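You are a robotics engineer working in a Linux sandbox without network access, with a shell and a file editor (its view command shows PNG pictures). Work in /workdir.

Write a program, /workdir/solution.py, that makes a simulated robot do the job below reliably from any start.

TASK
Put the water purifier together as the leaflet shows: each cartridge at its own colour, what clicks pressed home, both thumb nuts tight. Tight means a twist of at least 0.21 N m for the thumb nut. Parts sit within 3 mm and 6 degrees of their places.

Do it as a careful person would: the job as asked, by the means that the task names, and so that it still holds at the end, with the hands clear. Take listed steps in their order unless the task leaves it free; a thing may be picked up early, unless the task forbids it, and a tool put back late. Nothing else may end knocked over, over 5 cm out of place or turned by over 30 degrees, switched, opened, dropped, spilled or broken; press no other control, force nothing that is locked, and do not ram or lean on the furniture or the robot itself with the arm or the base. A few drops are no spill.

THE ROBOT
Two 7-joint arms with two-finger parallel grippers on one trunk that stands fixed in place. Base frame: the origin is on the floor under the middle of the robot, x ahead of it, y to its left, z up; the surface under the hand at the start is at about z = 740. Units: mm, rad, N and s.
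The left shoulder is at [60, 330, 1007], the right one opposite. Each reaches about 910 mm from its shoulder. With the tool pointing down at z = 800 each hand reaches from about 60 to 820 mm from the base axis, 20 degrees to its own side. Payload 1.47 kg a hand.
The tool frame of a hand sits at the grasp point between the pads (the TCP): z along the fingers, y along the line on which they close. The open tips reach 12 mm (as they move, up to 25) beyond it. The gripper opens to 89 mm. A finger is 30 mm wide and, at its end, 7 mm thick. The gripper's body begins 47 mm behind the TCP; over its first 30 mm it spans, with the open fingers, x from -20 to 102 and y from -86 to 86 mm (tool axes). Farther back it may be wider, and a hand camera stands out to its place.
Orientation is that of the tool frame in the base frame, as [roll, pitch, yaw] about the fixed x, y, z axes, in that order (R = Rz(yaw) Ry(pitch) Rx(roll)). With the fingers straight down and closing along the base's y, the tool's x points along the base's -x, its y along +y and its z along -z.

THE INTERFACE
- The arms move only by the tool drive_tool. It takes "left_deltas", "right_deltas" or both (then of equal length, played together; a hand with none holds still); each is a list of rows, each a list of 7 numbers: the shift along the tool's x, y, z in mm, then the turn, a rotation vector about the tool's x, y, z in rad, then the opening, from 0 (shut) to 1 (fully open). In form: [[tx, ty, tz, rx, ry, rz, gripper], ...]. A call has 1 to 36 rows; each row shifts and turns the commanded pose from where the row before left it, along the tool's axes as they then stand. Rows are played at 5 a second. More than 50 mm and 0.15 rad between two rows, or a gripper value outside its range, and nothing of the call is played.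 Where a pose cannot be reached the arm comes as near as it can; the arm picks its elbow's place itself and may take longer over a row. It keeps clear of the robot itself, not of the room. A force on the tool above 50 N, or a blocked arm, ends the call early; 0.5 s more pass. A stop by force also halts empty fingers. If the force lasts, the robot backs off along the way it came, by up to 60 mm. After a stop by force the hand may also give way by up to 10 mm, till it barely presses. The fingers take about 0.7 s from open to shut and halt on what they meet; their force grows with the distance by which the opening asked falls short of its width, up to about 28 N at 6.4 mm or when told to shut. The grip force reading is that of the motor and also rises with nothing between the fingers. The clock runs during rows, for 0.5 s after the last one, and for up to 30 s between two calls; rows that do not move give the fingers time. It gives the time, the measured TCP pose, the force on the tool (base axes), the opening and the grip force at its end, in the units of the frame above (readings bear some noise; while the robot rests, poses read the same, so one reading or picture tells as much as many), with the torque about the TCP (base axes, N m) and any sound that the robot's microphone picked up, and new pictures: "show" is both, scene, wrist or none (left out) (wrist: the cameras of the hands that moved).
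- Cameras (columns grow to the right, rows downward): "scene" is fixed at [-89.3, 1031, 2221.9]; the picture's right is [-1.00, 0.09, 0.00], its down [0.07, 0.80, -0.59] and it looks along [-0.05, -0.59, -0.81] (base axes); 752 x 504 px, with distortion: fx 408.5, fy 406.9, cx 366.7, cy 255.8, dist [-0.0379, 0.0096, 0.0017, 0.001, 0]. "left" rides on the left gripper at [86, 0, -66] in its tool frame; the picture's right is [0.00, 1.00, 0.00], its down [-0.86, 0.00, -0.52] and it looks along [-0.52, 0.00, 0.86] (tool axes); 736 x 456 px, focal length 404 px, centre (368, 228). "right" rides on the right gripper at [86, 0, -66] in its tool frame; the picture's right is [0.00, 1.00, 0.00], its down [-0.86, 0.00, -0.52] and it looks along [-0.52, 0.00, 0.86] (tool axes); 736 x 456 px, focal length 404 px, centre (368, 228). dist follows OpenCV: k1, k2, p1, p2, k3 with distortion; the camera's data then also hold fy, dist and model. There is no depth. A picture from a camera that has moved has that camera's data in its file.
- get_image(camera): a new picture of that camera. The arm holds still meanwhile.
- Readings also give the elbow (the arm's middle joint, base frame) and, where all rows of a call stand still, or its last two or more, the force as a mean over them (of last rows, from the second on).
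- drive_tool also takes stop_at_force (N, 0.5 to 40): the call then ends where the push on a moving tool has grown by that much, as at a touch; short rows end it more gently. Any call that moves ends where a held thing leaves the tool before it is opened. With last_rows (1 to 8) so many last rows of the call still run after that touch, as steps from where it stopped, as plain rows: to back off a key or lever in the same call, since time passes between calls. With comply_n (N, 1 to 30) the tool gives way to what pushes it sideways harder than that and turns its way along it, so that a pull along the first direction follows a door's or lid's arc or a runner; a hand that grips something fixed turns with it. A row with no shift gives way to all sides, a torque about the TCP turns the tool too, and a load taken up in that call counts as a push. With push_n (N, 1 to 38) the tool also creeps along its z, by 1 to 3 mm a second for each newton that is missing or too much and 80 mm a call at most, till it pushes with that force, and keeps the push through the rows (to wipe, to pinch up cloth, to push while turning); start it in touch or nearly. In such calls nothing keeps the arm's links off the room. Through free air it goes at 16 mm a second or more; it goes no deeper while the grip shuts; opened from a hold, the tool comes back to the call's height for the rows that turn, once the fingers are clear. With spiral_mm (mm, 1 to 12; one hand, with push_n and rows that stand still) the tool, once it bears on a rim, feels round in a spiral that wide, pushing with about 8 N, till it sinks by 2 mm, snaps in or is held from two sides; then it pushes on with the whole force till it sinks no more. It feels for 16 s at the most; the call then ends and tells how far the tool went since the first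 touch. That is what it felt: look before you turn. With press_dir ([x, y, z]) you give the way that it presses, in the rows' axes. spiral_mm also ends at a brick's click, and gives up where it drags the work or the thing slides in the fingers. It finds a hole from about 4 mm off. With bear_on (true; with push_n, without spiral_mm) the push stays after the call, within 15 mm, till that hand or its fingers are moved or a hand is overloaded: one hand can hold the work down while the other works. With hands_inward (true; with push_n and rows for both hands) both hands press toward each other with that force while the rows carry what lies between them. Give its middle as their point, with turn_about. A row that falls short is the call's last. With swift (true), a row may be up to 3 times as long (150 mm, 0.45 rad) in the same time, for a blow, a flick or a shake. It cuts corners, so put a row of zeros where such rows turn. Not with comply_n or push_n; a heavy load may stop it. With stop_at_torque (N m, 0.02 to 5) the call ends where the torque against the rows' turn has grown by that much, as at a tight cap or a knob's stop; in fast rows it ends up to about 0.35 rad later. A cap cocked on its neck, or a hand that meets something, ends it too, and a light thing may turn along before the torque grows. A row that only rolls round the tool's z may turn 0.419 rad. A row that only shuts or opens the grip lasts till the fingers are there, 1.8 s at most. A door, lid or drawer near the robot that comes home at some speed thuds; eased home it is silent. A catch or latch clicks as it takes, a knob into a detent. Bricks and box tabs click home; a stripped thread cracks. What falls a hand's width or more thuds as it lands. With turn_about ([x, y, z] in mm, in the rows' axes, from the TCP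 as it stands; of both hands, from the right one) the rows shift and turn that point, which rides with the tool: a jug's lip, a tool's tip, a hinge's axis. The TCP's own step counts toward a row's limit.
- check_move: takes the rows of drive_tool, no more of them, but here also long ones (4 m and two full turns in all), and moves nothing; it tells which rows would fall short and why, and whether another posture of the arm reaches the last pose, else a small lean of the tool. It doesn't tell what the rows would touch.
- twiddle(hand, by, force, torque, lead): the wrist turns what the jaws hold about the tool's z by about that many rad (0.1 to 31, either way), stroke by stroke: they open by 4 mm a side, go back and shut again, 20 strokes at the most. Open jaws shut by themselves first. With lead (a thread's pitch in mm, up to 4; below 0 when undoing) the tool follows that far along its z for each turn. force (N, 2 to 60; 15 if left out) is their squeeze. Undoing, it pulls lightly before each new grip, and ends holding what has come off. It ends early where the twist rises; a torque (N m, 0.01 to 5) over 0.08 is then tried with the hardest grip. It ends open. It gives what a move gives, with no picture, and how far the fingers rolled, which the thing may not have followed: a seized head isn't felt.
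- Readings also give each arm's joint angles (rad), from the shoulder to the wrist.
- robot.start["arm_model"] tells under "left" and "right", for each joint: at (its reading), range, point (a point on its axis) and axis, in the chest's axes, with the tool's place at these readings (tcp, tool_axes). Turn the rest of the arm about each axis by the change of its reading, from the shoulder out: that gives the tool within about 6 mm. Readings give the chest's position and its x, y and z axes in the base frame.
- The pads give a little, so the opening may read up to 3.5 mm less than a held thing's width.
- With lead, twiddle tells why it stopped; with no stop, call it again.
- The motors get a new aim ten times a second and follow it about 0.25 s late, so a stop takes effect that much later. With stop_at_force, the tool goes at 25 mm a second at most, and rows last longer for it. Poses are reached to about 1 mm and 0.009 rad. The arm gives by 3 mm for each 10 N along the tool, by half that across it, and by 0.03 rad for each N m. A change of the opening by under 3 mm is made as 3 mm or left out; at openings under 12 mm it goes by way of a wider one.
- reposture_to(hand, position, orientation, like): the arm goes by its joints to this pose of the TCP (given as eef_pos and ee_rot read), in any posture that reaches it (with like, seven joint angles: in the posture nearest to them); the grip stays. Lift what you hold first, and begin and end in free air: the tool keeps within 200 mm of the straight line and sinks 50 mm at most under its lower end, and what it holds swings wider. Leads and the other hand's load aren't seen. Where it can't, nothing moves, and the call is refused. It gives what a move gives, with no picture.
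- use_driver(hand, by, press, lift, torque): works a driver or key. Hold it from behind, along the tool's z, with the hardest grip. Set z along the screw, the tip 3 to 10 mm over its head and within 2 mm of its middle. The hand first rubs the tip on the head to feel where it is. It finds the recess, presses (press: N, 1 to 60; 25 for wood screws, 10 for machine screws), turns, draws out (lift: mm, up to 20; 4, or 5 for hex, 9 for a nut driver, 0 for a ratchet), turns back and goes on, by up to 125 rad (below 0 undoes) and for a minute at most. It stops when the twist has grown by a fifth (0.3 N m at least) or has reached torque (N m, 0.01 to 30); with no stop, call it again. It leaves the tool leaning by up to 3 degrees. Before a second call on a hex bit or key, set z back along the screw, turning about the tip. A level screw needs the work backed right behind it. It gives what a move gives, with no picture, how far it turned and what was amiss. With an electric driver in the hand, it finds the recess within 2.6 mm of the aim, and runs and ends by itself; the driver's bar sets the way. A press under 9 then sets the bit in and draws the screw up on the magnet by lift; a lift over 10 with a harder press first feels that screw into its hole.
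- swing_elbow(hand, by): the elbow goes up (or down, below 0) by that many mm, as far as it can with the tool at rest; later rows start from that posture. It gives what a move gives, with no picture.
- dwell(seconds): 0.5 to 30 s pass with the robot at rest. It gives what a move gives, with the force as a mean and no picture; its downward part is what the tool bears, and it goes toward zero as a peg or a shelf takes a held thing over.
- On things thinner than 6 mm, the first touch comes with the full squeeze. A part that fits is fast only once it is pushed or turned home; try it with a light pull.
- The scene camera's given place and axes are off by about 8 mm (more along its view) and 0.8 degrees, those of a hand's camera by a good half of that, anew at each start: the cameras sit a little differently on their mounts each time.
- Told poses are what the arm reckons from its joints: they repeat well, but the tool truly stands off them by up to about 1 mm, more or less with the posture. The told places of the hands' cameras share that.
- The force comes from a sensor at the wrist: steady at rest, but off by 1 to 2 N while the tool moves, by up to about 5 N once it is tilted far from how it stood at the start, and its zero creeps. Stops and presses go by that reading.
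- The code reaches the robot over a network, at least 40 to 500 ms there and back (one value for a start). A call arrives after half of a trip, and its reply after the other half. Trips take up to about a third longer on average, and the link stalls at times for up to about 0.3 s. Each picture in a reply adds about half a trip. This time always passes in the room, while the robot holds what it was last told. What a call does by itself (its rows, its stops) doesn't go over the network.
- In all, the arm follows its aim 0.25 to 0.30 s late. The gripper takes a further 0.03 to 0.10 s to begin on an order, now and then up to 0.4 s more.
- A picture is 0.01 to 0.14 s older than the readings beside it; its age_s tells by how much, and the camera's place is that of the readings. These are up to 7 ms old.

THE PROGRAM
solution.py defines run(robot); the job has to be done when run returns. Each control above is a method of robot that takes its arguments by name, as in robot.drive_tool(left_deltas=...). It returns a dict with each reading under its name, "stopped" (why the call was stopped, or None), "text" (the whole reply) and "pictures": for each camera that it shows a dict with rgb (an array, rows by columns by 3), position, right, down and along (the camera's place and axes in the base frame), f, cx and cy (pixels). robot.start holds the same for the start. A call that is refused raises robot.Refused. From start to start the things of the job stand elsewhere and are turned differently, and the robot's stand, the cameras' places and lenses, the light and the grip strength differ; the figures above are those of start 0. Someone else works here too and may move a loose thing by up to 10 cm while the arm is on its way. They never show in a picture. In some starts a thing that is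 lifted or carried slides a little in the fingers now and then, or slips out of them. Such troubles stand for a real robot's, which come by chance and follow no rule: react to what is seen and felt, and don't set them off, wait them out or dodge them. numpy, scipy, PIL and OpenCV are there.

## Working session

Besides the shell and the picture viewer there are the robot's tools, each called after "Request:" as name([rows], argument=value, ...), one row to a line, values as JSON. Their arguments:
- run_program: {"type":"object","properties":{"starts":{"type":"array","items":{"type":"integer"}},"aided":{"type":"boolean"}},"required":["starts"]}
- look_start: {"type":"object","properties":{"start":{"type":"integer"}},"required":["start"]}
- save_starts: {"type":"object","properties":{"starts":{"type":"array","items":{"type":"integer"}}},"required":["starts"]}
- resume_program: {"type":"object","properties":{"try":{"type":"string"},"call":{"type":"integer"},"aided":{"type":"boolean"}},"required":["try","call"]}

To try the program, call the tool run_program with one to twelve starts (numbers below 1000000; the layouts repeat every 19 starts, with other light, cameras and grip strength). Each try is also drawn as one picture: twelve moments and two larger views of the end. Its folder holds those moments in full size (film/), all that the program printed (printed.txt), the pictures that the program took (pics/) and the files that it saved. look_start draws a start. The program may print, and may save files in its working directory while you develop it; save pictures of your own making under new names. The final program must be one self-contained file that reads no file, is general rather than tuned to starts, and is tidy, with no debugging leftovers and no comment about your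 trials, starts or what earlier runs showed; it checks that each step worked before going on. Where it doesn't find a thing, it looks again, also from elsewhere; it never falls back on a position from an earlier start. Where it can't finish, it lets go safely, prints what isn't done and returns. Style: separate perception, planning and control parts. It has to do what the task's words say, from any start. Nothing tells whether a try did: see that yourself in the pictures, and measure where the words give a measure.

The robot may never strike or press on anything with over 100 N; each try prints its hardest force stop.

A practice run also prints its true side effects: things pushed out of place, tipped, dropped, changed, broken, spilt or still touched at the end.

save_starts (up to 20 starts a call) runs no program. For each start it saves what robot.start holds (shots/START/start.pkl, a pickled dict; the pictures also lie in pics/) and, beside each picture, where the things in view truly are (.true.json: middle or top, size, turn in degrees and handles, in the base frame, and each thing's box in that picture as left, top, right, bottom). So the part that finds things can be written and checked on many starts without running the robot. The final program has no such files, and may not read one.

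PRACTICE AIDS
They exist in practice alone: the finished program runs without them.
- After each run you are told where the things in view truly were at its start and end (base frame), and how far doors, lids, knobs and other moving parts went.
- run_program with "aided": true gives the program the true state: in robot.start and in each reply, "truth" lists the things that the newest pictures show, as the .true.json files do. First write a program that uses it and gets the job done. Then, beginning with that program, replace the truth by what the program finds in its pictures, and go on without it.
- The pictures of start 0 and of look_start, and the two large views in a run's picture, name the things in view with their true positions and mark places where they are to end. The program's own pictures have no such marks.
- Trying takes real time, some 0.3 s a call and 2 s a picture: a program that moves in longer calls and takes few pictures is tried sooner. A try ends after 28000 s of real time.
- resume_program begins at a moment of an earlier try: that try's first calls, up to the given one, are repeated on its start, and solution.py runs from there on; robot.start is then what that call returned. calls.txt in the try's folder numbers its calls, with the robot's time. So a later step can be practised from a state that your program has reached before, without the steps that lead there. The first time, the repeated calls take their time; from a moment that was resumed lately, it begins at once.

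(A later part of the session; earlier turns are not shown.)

```bash
cd /workdir && sed -n 331,700p src/f_control.py
```

```text
    def drag(self, move):
        """Draws a part that can't be gripped as it lies into the open, under a fingertip."""
        hand, part = self.hands[move.side], move.part
        tool = self.approach(move, 0.0)
        if tool is None:
            return
        part.misses, shift = 0, (move.drop.tool - move.pick.tool)[:3, 3]
        hand.glide(backed(tool, 10), 10, stop_at_force=5)
        if hand.glide(shifted(tool, -8 * EZ), 2, stop_at_force=3):
            hand.glide(shifted(hand.pose, -3 * EZ))
            hand.glide(shifted(hand.commanded, shift), 4, stop_at_force=9)
        part.pose = shifted(part.pose, (hand.pose - tool)[:3, 3] * (1, 1, 0))
        hand.glide(backed(hand.pose, LOOK_BACK), 15)
        part.lose()

    def look_in_hand(self, hand):
        """Finds how the part sits in the hand now, and gives the view."""
        view = hand.look()
        hand.part.pose = view.tool @ hand.part_in_tool
        if not hand.holds(hand.part_width) or not self.scene.track_held(hand.part, view):
            raise Mishap(f"the {hand.part.kind.name} is not in the hand as it should be")
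        hand.part_in_tool = inverse(view.tool) @ hand.part.pose
        return view

    def carry(self, hand, pose, rise, posture):
        """Brings the part in a hand to `rise` mm over a pose."""
        target = shifted(pose @ inverse(hand.part_in_tool), rise * EZ)
        postures, reached = hand.arm.solve(posture[None], target, 12)
        if not reached[0]:
            raise Mishap(f"the {hand.part.kind.name} can't be brought there as it is held")
        self.travel(hand, target, postures[0])

    def release(self, hand):
        """Lets go and draws back. Gives a view of the part."""
        part = hand.part
        part.pose = hand.pose @ hand.part_in_tool
        hand.ease()
        hand.open(hand.width + 10)
        hand.part = None
        hand.glide(backed(hand.commanded, LOOK_BACK), 15)
        return hand.look()

    def set_down(self, hand, drop):
        part = hand.part
        self.carry(hand, drop.pose, LIFT, drop.joints)
        self.scene.audit([self.look_in_hand(hand)], part)
        tool = drop.pose @ inverse(hand.part_in_tool)
        hand.glide(shifted(tool, (SOCKET_DEPTH + 4) * EZ), 10)
        resting = self.scene.sinking(part.kind, drop.pose) > -2
        hand.glide(shifted(tool, -3 * resting * EZ), 2, stop_at_force=4)
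        if part.kind is SPOUT and hand.pose[2, 3] - tool[2, 3] > 8:
            hand.feel_in(5)
        self.scene.confirm(part, self.release(hand))

    def aim(self, hand, slot):
        """Brings the held part just over its slot by sight. Gives the tool's pose at home."""
        for _ in range(3):
            view = self.look_in_hand(hand)
            if not self.scene.track_base(view):
                self.scene.base_doubtful = True
                raise Mishap("the base is not where it was")
            home = self.scene.home_for(hand.part, slot) @ inverse(hand.part_in_tool)
            height = hand.pose[2, 3] - home[2, 3]
            amiss = moved(hand.part.kind, hand.part.pose, shifted(home, height * EZ) @ hand.part_in_tool)
            if amiss > 2:
                hand.glide(shifted(home, (slot.lead + 10) * EZ), 10)
            else:
                break
        hand.glide(shifted(home, (slot.lead + 4) * EZ), 5)
        return home

    def press(self, hand, home, force):
        """Pushes straight down until the force is reached."""
        depth = hand.pose[2, 3] - home[2, 3] + 1.3 * force + 6
        hand.glide(shifted(hand.commanded, -depth * EZ), max(2, depth / 35), stop_at_force=force, comply_n=3)
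        hand.ease()

    def insert(self, hand, slot):
        """Puts the held part into its slot and presses it home."""
        def on_rim():
            return hand.pose[2, 3] - home[2, 3] > min(slot.lead - 4, 15)

        for attempt in range(4):
            home = self.aim(hand, slot)
            hand.glide(shifted(home, -3 * EZ), 2, stop_at_force=5, comply_n=3)
            if on_rim() and (attempt or not slot.guides):
                hand.feel_in(3 + attempt)
            if slot.guides or not on_rim():
                self.press(hand, home, slot.force)
                if slot.clicks and not self.rig.clicked:
                    self.press(hand, home, HARD_PRESS)
                if self.rig.clicked or hand.pose[2, 3] - home[2, 3] < slot.thread + 3:
                    return
            if hand.glide(shifted(home, (slot.lead + HOVER) * EZ), 4, stop_at_force=10):
                self.press(hand, home, slot.force)
                return
        raise Obstacle(f"the {slot.kind.name} would not go in")

    def check(self, part, slot, view, held_fast=False):
        """Books a part as fitted if the view shows it at home. One that clicks must also
        have been heard to, or have withstood a pull."""
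        scene, clicked = self.scene, self.rig.clicked
        if scene.track_base(view):
            scene.inspect([view])
        home = scene.home_for(part, slot)
        part.pose = shifted(home, slot.thread * EZ)
        jolts = [np.array([0, 0, z, 0, 0, 0]) for z in (5, 10, 16, -slot.thread) if z]
        guess = scene.track(part, view, (1, 1, 3, 0.03, 0.03, 0.02), jolts)
        if not scene.recognised(part.kind, guess):
            part.lose()
            return
        part.take(guess)
        amiss = guess.strayed()
        amiss[2] -= np.clip(amiss[2], -slot.thread, 0)
        near = norm(amiss[:3]) < slot.leeway + 1.5 * clicked and norm(amiss[3:5]) < 0.08
        if near and (clicked or held_fast or not slot.clicks):
            slot.part, part.slot = part, slot

    def shift(self, move):
        """Carries out one move of a part."""
        hand, part, slot = self.hands[move.side], move.part, move.slot
        with self.planner.trying(move.side, move.pick):
            if not self.grasp(move):
                return
            seat = self.seat_of(part)
            if hand.glide(shifted(hand.commanded, LIFT * EZ), 2 if seat else 5, stop_at_force=7):
                self.press_in_place(hand, seat)
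                return
            self.look_in_hand(hand)
        with self.planner.trying(move.side, move.drop):
            if slot is None:
                self.set_down(hand, move.drop)
                return
            self.carry(hand, move.drop.pose, slot.lead + HOVER, move.drop.joints)
            self.insert(hand, slot)
        self.check(part, slot, self.release(hand))

    def seat_of(self, part):
        """The open slot in which a part sits, if it does."""
        for slot in self.open_slots():
            offset = part.pose[:3, 3] - (self.scene.base.pose @ slot.home)[:3, 3]
            if slot.kind is part.kind and slot.part is None and norm(offset[:2]) < 7 and offset[2] < slot.lead:
                return slot
        return None

    def press_in_place(self, hand, slot):
        """Presses home a part that does not come up out of its slot."""
        part = hand.part
        if slot is None:
            raise Mishap(f"the {part.kind.name} does not come up")
        home = self.scene.home_for(part, slot) @ inverse(hand.part_in_tool)
        hand.glide(shifted(home, (hand.pose[2, 3] - home[2, 3]) * EZ), 2, stop_at_force=12)
        self.press(hand, home, HARD_PRESS if slot.clicks else slot.force)
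        self.check(part, slot, self.release(hand), held_fast=True)

    # ---- The nuts

    def tighten(self, slot):
        scene, part = self.scene, slot.part
        found = self.planner.twisting(place(part.pose, 3 * EZ))
        if found is None:
            raise Mishap("no hand reaches the thumb nut")
        side, tool, posture = found
        hand = self.hands[side]
        hand.open(NUT_OPENING)
        self.travel(hand, backed(tool, TWIST_BACK), posture)
        view, offset = hand.look(), tool[:3, 3] - part.pose[:3, 3]
        scene.track_base(view)
        guess = scene.track(part, view, (0.5, 0.5, 5, 0.02, 0.02, 0.02))
        if not scene.recognised(NUT, guess):
            part.lose()
            return
        home = scene.home_for(part, slot)
        left = np.clip(guess.pose[2, 3] - home[2, 3], 0, slot.thread + 2)
        tool = frame(home[:3, 3] + offset + left * EZ, tool[:3, :3])
        hand.glide(backed(tool, 18))
        if hand.glide(tool, 4, stop_at_force=6):
            raise Mishap("a finger met something on its way to the thumb nut")
        sense = np.sign(hand.arm.axes[6] @ hand.arm.tool[:3, 2])
        for _ in range(16):
            hand.open(NUT_OPENING)
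            self.roll(hand, -WRIST_RANGE - sense * hand.joints[6])
            hand.shut()
            if not hand.holds(NUT_WIDTH):
                raise Mishap("the fingers did not close on the thumb nut")
            stroke = WRIST_RANGE - sense * hand.joints[6]
            sink = min(stroke * PITCH / (2 * np.pi), max(0, hand.pose[2, 3] - home[2, 3] - offset[2]))
            if self.roll(hand, stroke, sink, stop_at_torque=0.13) and self.snug(hand, sense):
                break
        else:
            raise Mishap("the thumb nut does not come tight")
        hand.open(NUT_OPENING)
        hand.glide(backed(hand.pose, TWIST_BACK), 15)
        part.pose = home
        guess = scene.track(part, hand.look(), (0.5, 0.5, 5, 0.02, 0.02, 0.02))
        slot.tight = guess.pose[2, 3] - home[2, 3] < 2.5

    @staticmethod
    def roll(hand, angle, sink=0.0, **options):
        count = int(np.ceil(abs(angle) / 0.4))
        return count > 0 and hand.play(np.tile([0, 0, sink, 0, 0, angle], (count, 1)) / count, **options)

    def snug(self, hand, sense):
        """Turns on in small steps. Tells whether the twist has reached what is wanted."""
        while sense * hand.joints[6] < WRIST_RANGE + 0.15:
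            twist = hand.reading("wrist_torque") @ -hand.pose[:3, 2]
            if twist >= TIGHT:
                return True
            self.roll(hand, np.clip(TIGHT - twist, 0.05, 0.2))
        return False

    # ---- The whole job

    def recover(self):
        """Frees the hands after a mishap; a part that is still held is set down."""
        for hand in self.hands.values():
            if hand.part is not None and hand.holds(hand.part_width):
                with contextlib.suppress(Mishap):
                    self.put_aside(hand)
            with contextlib.suppress(Mishap):
                self.let_go(hand)

    def put_aside(self, hand):
        part, tool = hand.part, inverse(hand.part_in_tool)
        part.pose = hand.pose @ hand.part_in_tool
        if not hand.glide(shifted(hand.pose, LIFT * EZ), 5, stop_at_force=12):
            key = hand.side, Grip(tool, tool, hand.part_width)
            moves = self.planner.detours(part, {key: Station(part.pose, hand.pose, hand.joints, 0)})
            if moves:
                drop = min(moves, key=lambda move: move.cost).drop
                self.carry(hand, drop.pose, LIFT + 15, drop.joints)

    def let_go(self, hand):
        """Lowers what a hand still holds until it rests, opens, and draws back."""
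        part = hand.part
        if part is not None:
            try:
                if hand.holds(hand.part_width):
                    hand.glide(shifted(hand.pose, (TABLE_TOP + 10 - hand.pose[2, 3]) * EZ), 3, stop_at_force=5)
            finally:
                part.pose, hand.part = hand.pose @ hand.part_in_tool, None
                part.lose()
        if not hand.parked:
            hand.ease()
            if not hand.asked:
                hand.open(hand.width + 10)
            if not self.is_free(hand):
                hand.glide(backed(hand.pose, LOOK_BACK), 15)

    def open_slots(self):
        """The slots of the first step that is not done."""
        for step in self.steps:
            slots = [slot for slot in step if slot.part is None or (slot.thread and not slot.tight)]
            if slots:
                return slots
        return []

    def advance(self, slots):
        """Does the next thing that a step needs."""
        scene = self.scene
        if scene.base_doubtful:
            self.search_base()
        loose = [slot for slot in slots if slot.part is not None]
        if loose:
            self.tighten(loose[0])
            return
        parts = [part for part in scene.parts if part.slot is None and any(s.kind is part.kind for s in slots)]
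        lost = [part for part in parts if part.pose is None]
        if lost:
            self.search(lost[0], [slot for slot in slots if slot.kind is lost[0].kind])
            return
        moves = [self.planner.plan(part, [s for s in slots if s.kind is part.kind]) for part in parts if part.misses < 3]
        move = min(filter(None, moves), key=lambda move: move.cost, default=None)
        drags = filter(None, map(self.planner.drag, parts)) if move is None or move.cost > RISKY else iter(())
        drag = next(drags, None)
        if drag is not None:
            self.drag(drag)
        elif move is not None:
            self.shift(move)
        else:
            for part in parts:
                part.doubt()
                part.misses = 0
            raise Mishap(f"no way to take the {parts[0].kind.name}")

    def review(self):
        """Looks the purifier over. Tells whether every part is still in its place."""
        for hand in self.hands.values():
            views = self.survey_side(hand, BASE_LOOKS[:1])
            if views and self.scene.track_base(views[0]):
                self.scene.audit(views)
                self.scene.inspect(views)
        return not self.open_slots()

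    def do(self):
        """Works until all is done or too much has gone wrong."""
        mishaps = 0
        for _ in range(MOST_MOVES):
            try:
                if not self.steps:
                    self.survey()
                elif self.open_slots():
                    self.advance(self.open_slots())
                elif self.review():
                    return
            except Mishap as mishap:
                print("Setback:", mishap)
                mishaps += 1
                if mishaps > (MOST_MISHAPS if self.steps else 2):
                    return
                self.recover()
                self.scene.base_doubtful |= isinstance(mishap, Obstacle)

    def finish(self):
        """Gets the hands clear and tells what is left to do."""
        self.recover()
        for hand in self.hands.values():
            with contextlib.suppress(Mishap):
                self.park(hand)
        slots = [slot for step in self.steps for slot in step]
        left = [f"fit the {slot.kind.name}" for slot in slots if slot.part is None]
        left += ["tighten the thumb nut" for slot in slots if slot.thread and not slot.tight]
        if not slots:
            print("Not done: the kit was not made out, so nothing is fitted.")
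        else:
            print("Not done: " + ", ".join(left) + "." if left else "The purifier is put together.")


def run(robot):
    job = Job(robot)
    try:
        job.do()
    finally:
        job.finish()
```

```bash
cd /workdir && cat src/e_plan.py
```

```text
# ======================================================================================
# Planning
# ======================================================================================

FULL_OPENING = 89.0
LOOK_BACK, TWIST_BACK, LIFT, HOVER, DRAG = 50.0, 30.0, 25.0, 14.0, 60.0
MOST_LEAN = rad(62)
CAMERA_PLACE, CAMERA_SLANT = np.array([86.0, 0.0, -66.0]), rad(31.2)


class Arm:
    """The kinematics of one arm, for stacks of postures."""

    def __init__(self, start, side):
        model = start["arm_model"][side]
        chest = frame(start["chest position"], Rotation.from_matrix(np.transpose(start["chest axes"])).as_matrix())
        self.zero, (self.low, self.high) = np.array(model["at"]), np.transpose(model["range"])
        self.pivots = place(chest, np.array(model["point"]))
        self.axes = unit(np.array(model["axis"]) @ chest[:3, :3].T)
        self.tool = chest @ frame(model["tcp"], Rotation.from_matrix(np.transpose(model["tool_axes"])).as_matrix())
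        self.shoulder = self.pivots[0]
        self.span = norm(self.pivots[3] - self.shoulder) + norm(self.pivots[5] - self.pivots[3])

    def chain(self, joints):
        """The tool's poses, and the joints' pivots and axes."""
        rotation, shift = np.tile(np.eye(3), (len(joints), 1, 1)), np.zeros((len(joints), 3))
        pivots, axes = np.empty((2, len(joints), 7, 3))
        for k, (pivot, axis) in enumerate(zip(self.pivots, self.axes)):
            pivots[:, k], axes[:, k] = rotation @ pivot + shift, rotation @ axis
            cross, angle = np.cross(np.eye(3), axis), (joints[:, k] - self.zero[k])[:, None, None]
            rotation = rotation @ (np.eye(3) + np.sin(angle) * cross + (1 - np.cos(angle)) * (cross @ cross))
            shift = pivots[:, k] - rotation @ pivot
        return frame(shift, rotation) @ self.tool, pivots, axes

    def solve(self, joints, poses, rounds=8, tidy=0.0):
        """The postures nearest to the given ones that reach poses, and whether they do."""
        for count in range(rounds):
            tools, pivots, axes = self.chain(joints)
            rest = poses[..., :3, :3] @ np.swapaxes(tools[:, :3, :3], 1, 2)
            error = np.c_[(poses[..., :3, 3] - tools[:, :3, 3]) / 300, turn_vector(rest)]
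            slopes = np.concatenate([np.cross(axes, tools[:, None, :3, 3] - pivots) / 300, axes], 2)
            jacobian = np.swapaxes(slopes, 1, 2)
            wish = -tidy * (count < rounds - 5) * (joints * np.eye(7)[2])[..., None]
            change = (wish + slopes @ np.linalg.solve(jacobian @ slopes + 5e-4 * np.eye(6),
                                                      error[..., None] - jacobian @ wish))[..., 0]
            change *= np.minimum(1, 0.4 / (abs(change).max(1, keepdims=True) + 1e-9))
            joints = np.clip(joints + change, self.low + 0.05, self.high - 0.05)
        return joints, norm(error, axis=1) * 300 < 0.6

    def posture(self, poses):
        """The elbow-up postures that reach poses, and whether they do."""
        wrist = place(poses, -250 * EZ) - self.shoulder
        bearing = np.arctan2(wrist[:, 1], wrist[:, 0])
        yaw = np.arctan2(-poses[:, 0, 1] - poses[:, 1, 0], poses[:, 1, 1] - poses[:, 0, 0])
        joints, sense = np.tile([0, 0.5, 0, 1.5, 0, 1.2, 0], (len(poses), 1)), np.sign(self.axes[0, 2])
        joints[:, 0], joints[:, 6] = sense * bearing, sense * (bearing - yaw) % (2 * np.pi) - np.pi
        return self.solve(joints, poses, 24, 0.3)

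    def stretch(self, joints):
        """How far the wrist is from its greatest distance to the shoulder."""
        return self.span - norm(self.chain(joints)[1][:, 5] - self.shoulder, axis=1)

    def strain(self, joints):
        """A cost for being near the end of the reach or of a joint's range."""
        slack = np.minimum(joints - self.low, self.high - joints).min(1)
        return ((30 - self.stretch(joints)).clip(0) / 16) ** 2 + ((0.4 - slack).clip(0) / 0.14) ** 2

    def across(self, tools, free=100):
        """A cost for working on the other arm's side."""
        return ((-np.sign(self.shoulder[1]) * tools[:, 1, 3] - free).clip(0) / 60) ** 2

    def forearm(self, joints):
        """Balls (x, y, z, radius) round the forearm and wrist."""
        pivots = self.chain(joints)[1]
        share = np.linspace(0.25, 1, 4)[:, None]
        centres = pivots[:, None, 3] * (1 - share) + pivots[:, None, 5] * share
        return np.dstack([centres, np.full(centres.shape[:2], 52.0)])


def balls(radius, centres):
    return np.c_[centres, np.full(len(centres), radius)]


def carried(poses, body):
    """Balls given in the frame of poses, in the outer frame."""
    centres = place(poses, body[:, :3])
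    return np.concatenate([centres, np.broadcast_to(body[:, 3:], (*centres.shape[:-1], 1))], -1)


HOUSING = np.vstack([balls(6, box((-14, 14), np.linspace(-47, 47, 9), [-53])),
                     *[balls(r, box([0], np.linspace(r - 53, 53 - r, 4), [z]))
                       for r, z in ((22, -69), (27, -92), (31, -116), (35, -142))],
                     balls(14, box([-41], (-22, 0, 22), (-92, -108))),
                     balls(10, box((73, 94), (-5, 5), (-73, -88))),
                     balls(13, np.linspace((36, 0, -115), (66, 0, -92), 3)),
                     balls(45, box([0], [0], (-175, -210, -245)))])


@functools.lru_cache(None)
def hand_balls(opening, width):
    """Balls round a hand at an opening, with its tips as far out as when shut to a width."""
    half, tip = opening / 2, finger_tip(width)
    elbow = np.array([0, np.interp(opening, (0, 27, 49, 89), (46, 57, 65, 79)),
                      np.interp(opening, (0, 27, 49, 89), (-46, -48, -54, -68))])
    linkage = np.vstack([np.linspace((0, half + 12, tip - 47), elbow, 4)[1:],
                         np.linspace(elbow, (0, 50, -100), 4)[1:-1]])
    finger = np.vstack([balls(0, box((-15.5, 15.5), (half, half + 7), [tip])),
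                        balls(0, box((-8.5, 8.5), [half + 14.5], [tip - 7])),
                        balls(3.5, box((-12, -4, 4, 12), [half + 3.5], tip - 3.5 - 8 * np.arange(5))),
                        balls(7.2, box([0], [half + 7.3], tip - 14 - 8 * np.arange(5))),
                        balls(7, box((-7, 7), [half + 9], np.linspace(tip - 47, -50, 3))),
                        balls(7, linkage - 6 * EX), balls(7, linkage + 6 * EX)])
    return np.vstack([finger, finger * (1, -1, 1, 1), HOUSING])


def clearance(body, things, most):
    """How far each of a stack of ball sets (n, k, 4) stays from shapes at given poses."""
    room = np.full(body.shape[:2], float(most))
    for shape, pose in things:
        low = body[..., 2] - body[..., 3] < place(pose, shape.corners)[:, 2].max() + most
        local, radii = place(inverse(pose), body[low][:, :3]), body[low][:, 3]
        near = (abs(local - shape.centre) < shape.half + (radii + most)[:, None]).all(1)
        low[low] = near
        room[low] = np.minimum(room[low], shape.distance(local[near]) - radii[near])
    return room.min(1)


class Room:
    """What a hand may run into, leaving out the given parts."""

    def __init__(self, scene, *but):
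        self.scene = scene
        parts = [part for part in scene.parts if part.pose is not None and part not in but]
        self.loose = [(part.kind.shape, part.pose) for part in parts if part.slot is None]
        self.firm = [(part.kind.shape, part.pose) for part in parts if part.slot is not None]
        self.firm += [(BASE.shape, scene.base.pose), *scene.stands.items()]

    def above_ground(self, body):
        table = (body[..., 2] - body[..., 3]).min(1) - self.scene.board[2, 3] + BOARD_THICKNESS
        return np.minimum(table, clearance(body, [(BOARD_SHAPE, self.scene.board)], 40))

    def beside_furniture(self, body):
        """Furniture is taken to be as high as a basket at its edge, and to rise inward."""
        depth = self.scene.into_furniture(body[..., :3])
        top = TABLE_TOP + np.maximum(85 + 0.35 * depth, 1.4 * depth).clip(85, 275)
        return (np.maximum(-depth, body[..., 2] - top) - body[..., 3]).min(1)

    def free(self, body, most):
        return np.min([self.above_ground(body), self.beside_furniture(body),
                       clearance(body, self.firm + self.loose, most)], 0)

    def crowding(self, body):
        """A cost for coming near things. Loose ones may be brushed aside if need be."""
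        cost = np.where(self.above_ground(body) < 1.5, np.inf, 0)
        for distance, least in ((lambda b: clearance(b, self.firm, 6), 0),
                                (lambda b: clearance(b, self.loose, 6), -12),
                                (lambda b: self.beside_furniture(b) + 4, -8)):
            left = np.isfinite(cost)
            room = distance(body[left])
            cost[left] += np.where(room < least, np.inf, 0.25 * (6 - room).clip(0) + (room < 0) * (5 - room))
        return cost


# ---- Grips

def holds(kind):
    """The ways to take a part: closing axis, width, the way down, the point to pinch,
    how far the fingers may go past that point, and a cost."""
    if kind is LINK:
        return [(EX, 23.6, s * EZ, (0, y, 10), 7, abs(y) / 12) for s in (1, -1) for y in (0, -22, 22)] + [
            (EZ, 20, EX, (0, 0, 10), 8.8, 0), (EY, 85.4, EX, (0, 0, 21), 8.8, 3),
            (EX, 23.6, EY, (0, -8, 10), 10, 0), (EZ, 20, EY, (0, -8, 10), 10, 0)]
    if kind is BAR:
        return [(EX, 26.2, -EZ, (0, y, 3), past, cost + abs(y) / 8)
                for past, cost in ((9.5, 0), (1.2, 3), (0.3, 5)) for y in (0, -20, 20, -40, 40)]
    if kind is NUT:
        return [(EX, 29, down, (0, 0, 9), past - less, less / 2) for less in (0, 3)
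                for down, past in ((-EZ, 6), (EZ, 3.5), (EY, 11))] + [
            (EZ, 14.9, EY, (0, 0, 7.5), 11, 1), (EX, 29, EY, (0, 0, 18), 11, 0.5)]
    if kind is KNOB:
        return [(EX, 31.4, down, (0, 0, 11), past - less, less / 3) for less in (0, 4)
                for down, past in ((-EZ, 7), (EZ, 8), (EY, 12))] + [(EX, 31.4, EY, (0, 0, 22), 12, 0.5)]
    if kind is GRID:
        return [(closing, width, down, (0, 0, 10), past, cost) for closing, width in ((EY, 74.8), (EX, 52.8))
                for down, past, cost in ((-EZ, 0, 0), (-EZ, 6.5, 0.5), (EZ, 5.5, 0))] + [
            (EY, 74.8, EX, (0, 0, 9), 8, 0), (EZ, 20.5, EX, (0, 0, 10), 8, 1)]
    if kind is SPOUT:
        return [(EX, 10, -EZ, (0, 0, 50.5), 8, 0), (EX, 10, -EZ, (0, 0, 72), 8, 1.5)] + [
            (EY, 23.8, s * EX, (0, 0, 30), 6, 2) for s in (1, -1)]
    return [(EX, 46.6, -EZ, (0, 0, 66), 10, 0)] + [
        (EX, 46.6, EY, (0, 0, z), past, cost + more) for z, cost in ((68, 0), (48, 0.7), (25, 2))
        for past, more in ((19.5, 0), (11, 2))]


def tool_on(hold, lean, roll):
    """The tool's pose in a part's frame for a hold, leaning about and across the closing axis."""
    closing, width, down, point, past, _ = hold
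    across = np.cross(closing, down)
    rotation = turn(roll * across) @ turn(lean * closing) @ np.c_[across, closing, down]
    tip, half = finger_tip(width), width / 2 + 11
    deepest = (box((-15.5, 15.5), (-half, half), [tip]) @ rotation.T @ down).max()
    pinch = rotation @ (np.clip(-20 * np.sin(lean), -8, 8), 0, tip - 8)
    return frame(point - pinch + (pinch @ down + past - deepest) * down, rotation)


class Grip:
    """The tool's pose in a part's frame as it closes, and once the part has settled in it.
    An exact grip holds the part surely enough to fit it."""

    def __init__(self, pose, settled, width, cost=0.0, exact=True):
        self.pose, self.settled, self.width, self.cost, self.exact = pose, settled, width, cost, exact
        self.opening = min(width + 8, FULL_OPENING)


@functools.lru_cache(None)
def grips_of(kind):
    grips = []
    rolls = rad([0, 10, -10, 17, -17, 24, -24] if kind.turns else [0])
    for hold, lean, roll, flip in itertools.product(
            holds(kind), rad([0, 10, -10, 20, -20, 32, -32, 45, -45, 58, -58]), rolls, (0, np.pi)):
        closing, width, down, point, _, cost = hold
        pose = tool_on(hold, lean, roll) @ spin(flip * EZ)
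        settled = turned(pose, -roll / 2 * np.cross(closing, down), point)
        blind = kind is SPOUT and place(pose, CAMERA_PLACE)[1] > 30
        grips.append(Grip(pose, settled, width, cost + 10 * abs(roll) + 3 * blind, not roll or kind is BAR))
    room = clearance(carried(np.array([g.pose for g in grips]), HOUSING), [(kind.shape, frame())], 6)
    return [grip for grip, distance in zip(grips, room) if distance > 4]


@functools.lru_cache(None)
def touches():
    """The ways to set the shut fingertips on a point from above."""
    poses = [spin(yaw * EZ) @ tool_on((EX, 0, -EZ, np.zeros(3), 0, 0), lean, roll)
             for yaw in np.arange(12) * np.pi / 6
             for lean, roll in rad([(0, 0), (25, 0), (-25, 0), (45, 0), (-45, 0), (0, 25), (0, -25)])]
    return [Grip(pose, pose, 0.0) for pose in poses]


def likenesses(kind, pose):
    """All poses in which a part fills the same space."""
    count = kind.turns or 24
    first = 0 if kind.turns or abs(pose[2, 2]) > 0.999 else np.arctan2(-pose[2, 0], pose[2, 1])
    poses = pose @ spin((first + np.arange(count) * 2 * np.pi / count)[:, None] * EZ)
    return np.concatenate([poses, poses @ turned(frame(), np.pi * EY, kind.middle)]) if kind is BAR else poses


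class Station:
    """Where a hand takes or leaves a part: the part's pose, the tool's and the arm's."""

    def __init__(self, pose, tool, joints, cost):
        self.pose, self.tool, self.joints, self.cost = pose, tool, joints, cost


class Move:
    """One carry of a part, to its slot or (with no slot) to a free spot on the table."""

    def __init__(self, part, side, grip, pick, drop, slot):
        self.part, self.side, self.grip, self.pick, self.drop, self.slot = part, side, grip, pick, drop, slot
        self.cost = grip.cost + pick.cost + drop.cost


class Planner:
    DETOUR = 4.0

    def __init__(self, scene, start):
        self.scene, self.arms = scene, {side: Arm(start, side) for side in SIDES}
        self.failures = []

    @contextlib.contextmanager
    def trying(self, side, station):
        """Notes a station at which something goes wrong, so that others are preferred."""
        self.failures.append((side, station.tool))
        yield
        self.failures.pop()

    def stations(self, room, grips, poses, rise, lean_cost, picking=False, sides=SIDES, costs=0.0):
        """For each side and grip, the best station among those at the given poses of a part.
        The hand has to be able to draw back from there, and to go up by `rise`."""
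        relations = np.array([grip.pose if picking else grip.settled for grip in grips])
        tools = poses[None] @ relations[:, None]
        lean = np.arccos(-tools[..., 2, 2].clip(-1, 1))
        cost = np.where(lean < MOST_LEAN, lean_cost * ((lean / rad(45)) ** 2 + (lean / rad(52)) ** 6) + costs, np.inf)
        for sizes in {(grip.opening, grip.width) for grip in grips}:
            alike = np.array([(grip.opening, grip.width) == sizes for grip in grips])[:, None]
            worst = np.zeros(cost.shape)
            for way in (tools, backed(tools, 25), backed(tools, LOOK_BACK), shifted(tools, rise * EZ)):
                left = alike & np.isfinite(cost + worst)
                worst[left] = np.maximum(worst[left], room.crowding(carried(way[left], hand_balls(*sizes))))
            cost += worst
        found = {}
        for side in sides:
            arm = self.arms[side]
            near = norm(place(tools, -247 * EZ) - arm.shoulder, axis=-1) < arm.span + 80
            rows, columns = np.nonzero(np.isfinite(cost) & near)
            if not len(rows):
                continue
            chosen = tools[rows, columns]
            joints, reached = arm.posture(chosen)
            strain = arm.strain(joints)
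            for way in (backed(chosen, LOOK_BACK), shifted(chosen, rise * EZ)):
                others, also = arm.solve(joints, way)
                reached, strain = reached & also, np.maximum(strain, arm.strain(others))
            total = cost[rows, columns] + strain + arm.across(chosen) + room.crowding(arm.forearm(joints))
            for failed_side, failed in self.failures:
                total += 3 * (failed_side == side) * (norm(chosen[:, :3, 3] - failed[:3, 3], axis=1) < 25) * (
                    norm(chosen[:, :3, :3] - failed[:3, :3], axis=(1, 2)) < 0.6)
            for k in np.argsort(-total):
                if reached[k] and np.isfinite(total[k]):
                    found[side, grips[rows[k]]] = Station(poses[columns[k]], chosen[k], joints[k], total[k])
        return found

    def picks(self, part):
        found = self.stations(Room(self.scene, part), grips_of(part.kind),
                              likenesses(part.kind, part.pose), LIFT, 0.8, picking=True)
        return dict(sorted(found.items(), key=lambda item: item[0][1].cost + item[1].cost))

    def plan(self, part, slots):
        """The best next move of a part toward one of the slots, or None."""
        picks, room, moves = self.picks(part), Room(self.scene, part), []
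        if not picks:
            return None
        exact = list({grip: None for _, grip in picks if grip.exact})
        for slot in slots if exact else ():
            goal = self.scene.base.pose @ slot.home
            drops = self.stations(room, exact, likenesses(part.kind, goal), slot.lead + HOVER, 2.0)
            moves += [Move(part, *key, picks[key], drops[key], slot) for key in drops if key in picks]
        (_, grip), pick = next(iter(picks.items()))
        if not moves or min(move.cost for move in moves) > grip.cost + pick.cost + self.DETOUR:
            moves += self.detours(part, dict(list(picks.items())[:80]))
        return min(moves, key=lambda move: move.cost, default=None)

    def detours(self, part, picks):
        """Moves to a free spot that both arms reach, with the part as nearly upright as can be."""
        kind, room, moves = part.kind, Room(self.scene, part), []
        grips, sides = list({grip: None for _, grip in picks}), {side for side, _ in picks}
        if kind is SPOUT and SPOUT_HOLDER in self.scene.stands:
            holder = self.scene.stands[SPOUT_HOLDER]
            poses, costs = np.array([holder, holder @ spin(np.pi * EZ)]), 8 * (gap(part.pose, holder)[0] < 5)
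            drops = self.stations(room, grips, poses, LIFT, 0.6, sides=sides, costs=self.DETOUR + costs)
            moves = [Move(part, *key, picks[key], drops[key], None) for key in drops if key in picks]
            if moves:
                return moves
        spots = self.free_spots(room, kind)
        already = norm(spots[:, :2] - part.centre[:2], axis=1).min() < 30
        for rest in sorted(rests_of(kind, -EY), key=lambda rest: -rest[2]):
            if rest[2] < part.pose[2, 2] - 0.3 or (rest[2] < 1 and moves and rest[2] < moves[0].drop.pose[2, 2] - 0.3):
                break
            yaws = turn(np.arange(0, 2 * np.pi, np.pi / 8)[:, None] * EZ) @ turn(shortest_turn(rest, EZ))
            lowest = (kind.shape.corners @ rest).min()
            poses = np.concatenate([frame(spot - (yaws @ kind.shape.centre) * (1, 1, 0) + (height - lowest) * EZ, yaws)
                                    for spot in spots for height in (0, 7)])
            costs = 2.0 * (np.arange(len(poses)) // len(yaws) % 2) + 0.7 * (poses[:, 0, 2] + (rest[2] < 1))
            costs += self.DETOUR * (2 - rest[2]) + 8 * (already and rest[2] < part.pose[2, 2] + 0.3)
            costs += 0.2 * (np.ptp(place(poses, kind.skin)[..., 0], axis=1) - 120).clip(0)
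            drops = self.stations(room, grips, poses, LIFT, 0.6, sides=sides, costs=costs)
            moves += [Move(part, *key, picks[key], drops[key], None) for key in drops if key in picks]
        return moves

    def drag(self, part):
        """A move that draws a part into the open under a fingertip, or None."""
        room, solid = Room(self.scene, part), part.kind.shape.solids[0]
        middle = place(part.pose, solid.centre)
        top = solid.span(solid.centre[None], solid.centre + 200 * part.pose[2, :3], 0)[1][0] * 200
        touch = frame(middle + top * EZ)
        shifts = ring(DRAG, 0, count=16)
        skin = place(part.pose, part.kind.skin) + 2 * EZ
        bodies = [balls(0, (skin + share * shift)) for share in (0, 0.25, 0.5, 0.75, 1) for shift in shifts]
        firm = np.minimum(clearance(np.array(bodies), room.firm, 40), room.beside_furniture(np.array(bodies)))
        firm = firm.reshape(5, -1)
        far = np.min([norm((middle + shifts - arm.shoulder)[:, :2], axis=1) for arm in self.arms.values()], 0)
        costs = ((np.minimum(firm[0], 0) - firm.min(0)).clip(0) - 0.15 * firm[-1] + 0.04 * abs(far - 480)
                 - 0.05 * clearance(np.array(bodies[-16:]), room.loose, 40))
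        starts, moves = self.stations(room, touches(), touch[None], LIFT, 0.8), []
        for k in np.argsort(costs)[:6] if starts else ():
            halfway, ends = (self.stations(room, touches(), shifted(touch, share * shifts[k])[None], LIFT, 0, costs=costs[k])
                             for share in (0.5, 1))
            moves += [Move(part, *key, starts[key], ends[key], None) for key in ends if key in starts and key in halfway]
        return min(moves, key=lambda move: move.cost, default=None)

    def free_spots(self, room, kind, count=2):
        """Bare places on the table in easy reach of both arms."""
        scene = self.scene
        spots = box(np.arange(340, 561, 20), np.arange(-240, 241, 20), [scene.board[2, 3] - BOARD_THICKNESS])
        body = balls(0, spots + 8 * EZ)[:, None]
        size = min(kind.shape.radius, 60)
        reach = np.array([norm((spots - arm.shoulder)[:, :2], axis=1) for arm in self.arms.values()])
        merit = (clearance(body, room.firm + room.loose, 130) - 0.15 * abs(reach - 500).sum(0)
                 - scene.into_furniture(spots).clip(-110, None)
                 - 100 * (clearance(body - (0, 0, 4, 0), [(BOARD_SHAPE, scene.board)], 99) < size + 25))
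        chosen = []
        for _ in range(count):
            chosen.append(spots[merit.argmax()])
            merit = merit - 50 * (norm(spots - chosen[-1], axis=1) < 70)
        return np.array(chosen)

    def route(self, side, joints, target, posture, body, room, loaded):
        """A way from a posture to a target pose: a straight leg out, swings by the joints,
        and a straight leg in. Gives the corners between them as (pose, posture)."""
        arm = self.arms[side]

        def corners(joints, tool):
            way = EZ if loaded else -tool[:3, 2]
            inward = unit((arm.shoulder - tool[:3, 3]) * (1, 1, 0))
            shifts = np.array([along * way + up * EZ + pull * inward for along, up, pull in
                               ((0, 0, 0), (25, 0, 0), (50, 0, 0), (80, 0, 0), (120, 0, 0), (170, 0, 0),
                                (30, 50, 0), (50, 110, 0), (0, 5, 40), (30, 0, 40), (70, 0, 50),
                                (110, 0, 70), (160, 0, 90), (60, 170, 110))])
            postures, good = np.tile(joints, (len(shifts), 1)), np.ones(len(shifts), bool)
            least = min(free(postures[:1])[0] - 1.5, 6)
            for share in np.linspace(1 / 8, 1, 8):
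                postures, reached = arm.solve(postures, shifted(tool, share * shifts), 6)
                good &= reached & (free(postures) > least)
            good[0] = True
            return [(norm(s), shifted(tool, s), q, distance)
                    for s, q, distance, ok in zip(shifts, postures, free(postures), good) if ok]

        def free(postures):
            return np.minimum(room.free(carried(arm.chain(postures)[0], body), 30),
                              room.free(arm.forearm(postures), 30))

        @functools.lru_cache(None)
        def swing(first, second):
            postures = np.linspace(first, second, int(abs(np.subtract(first, second)).max() / 0.04) + 2)
            tools = arm.chain(postures)[0][:, :3, 3]
            astray = norm(tools - np.linspace(tools[0], tools[-1], len(tools)), axis=1).max() > 170
            sunk = tools[:, 2].min() < tools[[0, -1], 2].min() - 35
            return -np.inf if astray or sunk else free(postures).min()

        start = arm.chain(joints[None])[0][0]
        if abs(joints - posture).max() < 0.25 and swing(tuple(joints), tuple(posture)) > 4:
            return [(start, joints)]
        pairs = sorted(itertools.product(corners(joints, start), corners(posture, target)),
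                       key=lambda pair: pair[0][0] + pair[1][0])
        for margin, humps in ((22, [0]), (22, [60, 140]), (10, [0, 60, 140]), (3, [0, 60, 140])):
            for (_, first, leave, room1), (_, last, arrive, room2) in pairs:
                for hump in humps if min(room1, room2) >= margin else ():
                    way = [(first, leave), (last, arrive)]
                    if hump:
                        middle = (leave + arrive)[None] / 2
                        over = arm.chain(middle)[0][0]
                        over[:3, 3] = (first[:3, 3] + last[:3, 3]) / 2 + hump * EZ
                        middle, reached = arm.solve(middle, over)
                        if not reached[0]:
                            continue
                        way.insert(1, (over, middle[0]))
                    if all(swing(tuple(a[1]), tuple(b[1])) >= margin for a, b in zip(way, way[1:])):
                        return way
        return None

    def opening(self, move):
        """The widest opening, up to a point, with which the fingers come down as freely."""
        tools = np.array([move.pick.tool, backed(move.pick.tool, 25), backed(move.pick.tool, LOOK_BACK)])
        room, width = Room(self.scene, move.part), move.grip.width
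        openings = [min(width + more, FULL_OPENING) for more in (8, 13, 18)]
        costs = [room.crowding(carried(tools, hand_balls(opening, width))).max() for opening in openings]
        return max(opening for opening, cost in zip(openings, costs) if cost <= costs[0] + 0.2)

    def best_posture(self, tools, opening, sides=SIDES):
        """Of the given poses in free air, the easiest: side, pose and posture. None if none."""
        room, best = Room(self.scene), (np.inf, None)
        free = room.free(carried(tools, hand_balls(opening, opening)), 30) > 12
        for side in sides:
            arm = self.arms[side]
            joints, reached = arm.posture(tools)
            cost = np.where(reached & free, arm.strain(joints) + arm.across(tools, -50), np.inf)
            if cost.min() < best[0]:
                best = cost.min(), (side, tools[cost.argmin()], joints[cost.argmin()])
        return best[1]

    def twisting(self, post):
        """Side, pose and posture for turning a nut, with the wrist wound back all the way.
        The tool leans a little only where it could not reach otherwise."""
        for lean in rad([0, 1.5, 3, 4.5, 6, 8]):
            for side, arm in sorted(self.arms.items(), key=lambda item: norm(item[1].shoulder - post)):
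                outward = unit((post - arm.shoulder) * (1, 1, 0))
                tool = frame(post, turn(lean * np.cross(outward, EZ)) @ np.c_[outward, np.cross(-EZ, outward), -EZ])
                tool = backed(tool, finger_tip(29))
                joints, reached = arm.posture(np.array([backed(tool, TWIST_BACK), tool]))
                if reached.all() and arm.stretch(joints).min() > 5:
                    return side, tool, joints[0]
        return None


def viewpoint(target, yaw, tilt, distance):
    """The tool's pose from which its camera sees a point, looking `tilt` off straight down."""
    rotation = turn(yaw * EZ) @ turn((np.pi + CAMERA_SLANT - tilt) * EY)
    camera = rotation @ CAMERA_PLACE
    return frame(target - camera - distance * rotation @ turn(-CAMERA_SLANT * EY) @ EZ, rotation)
```

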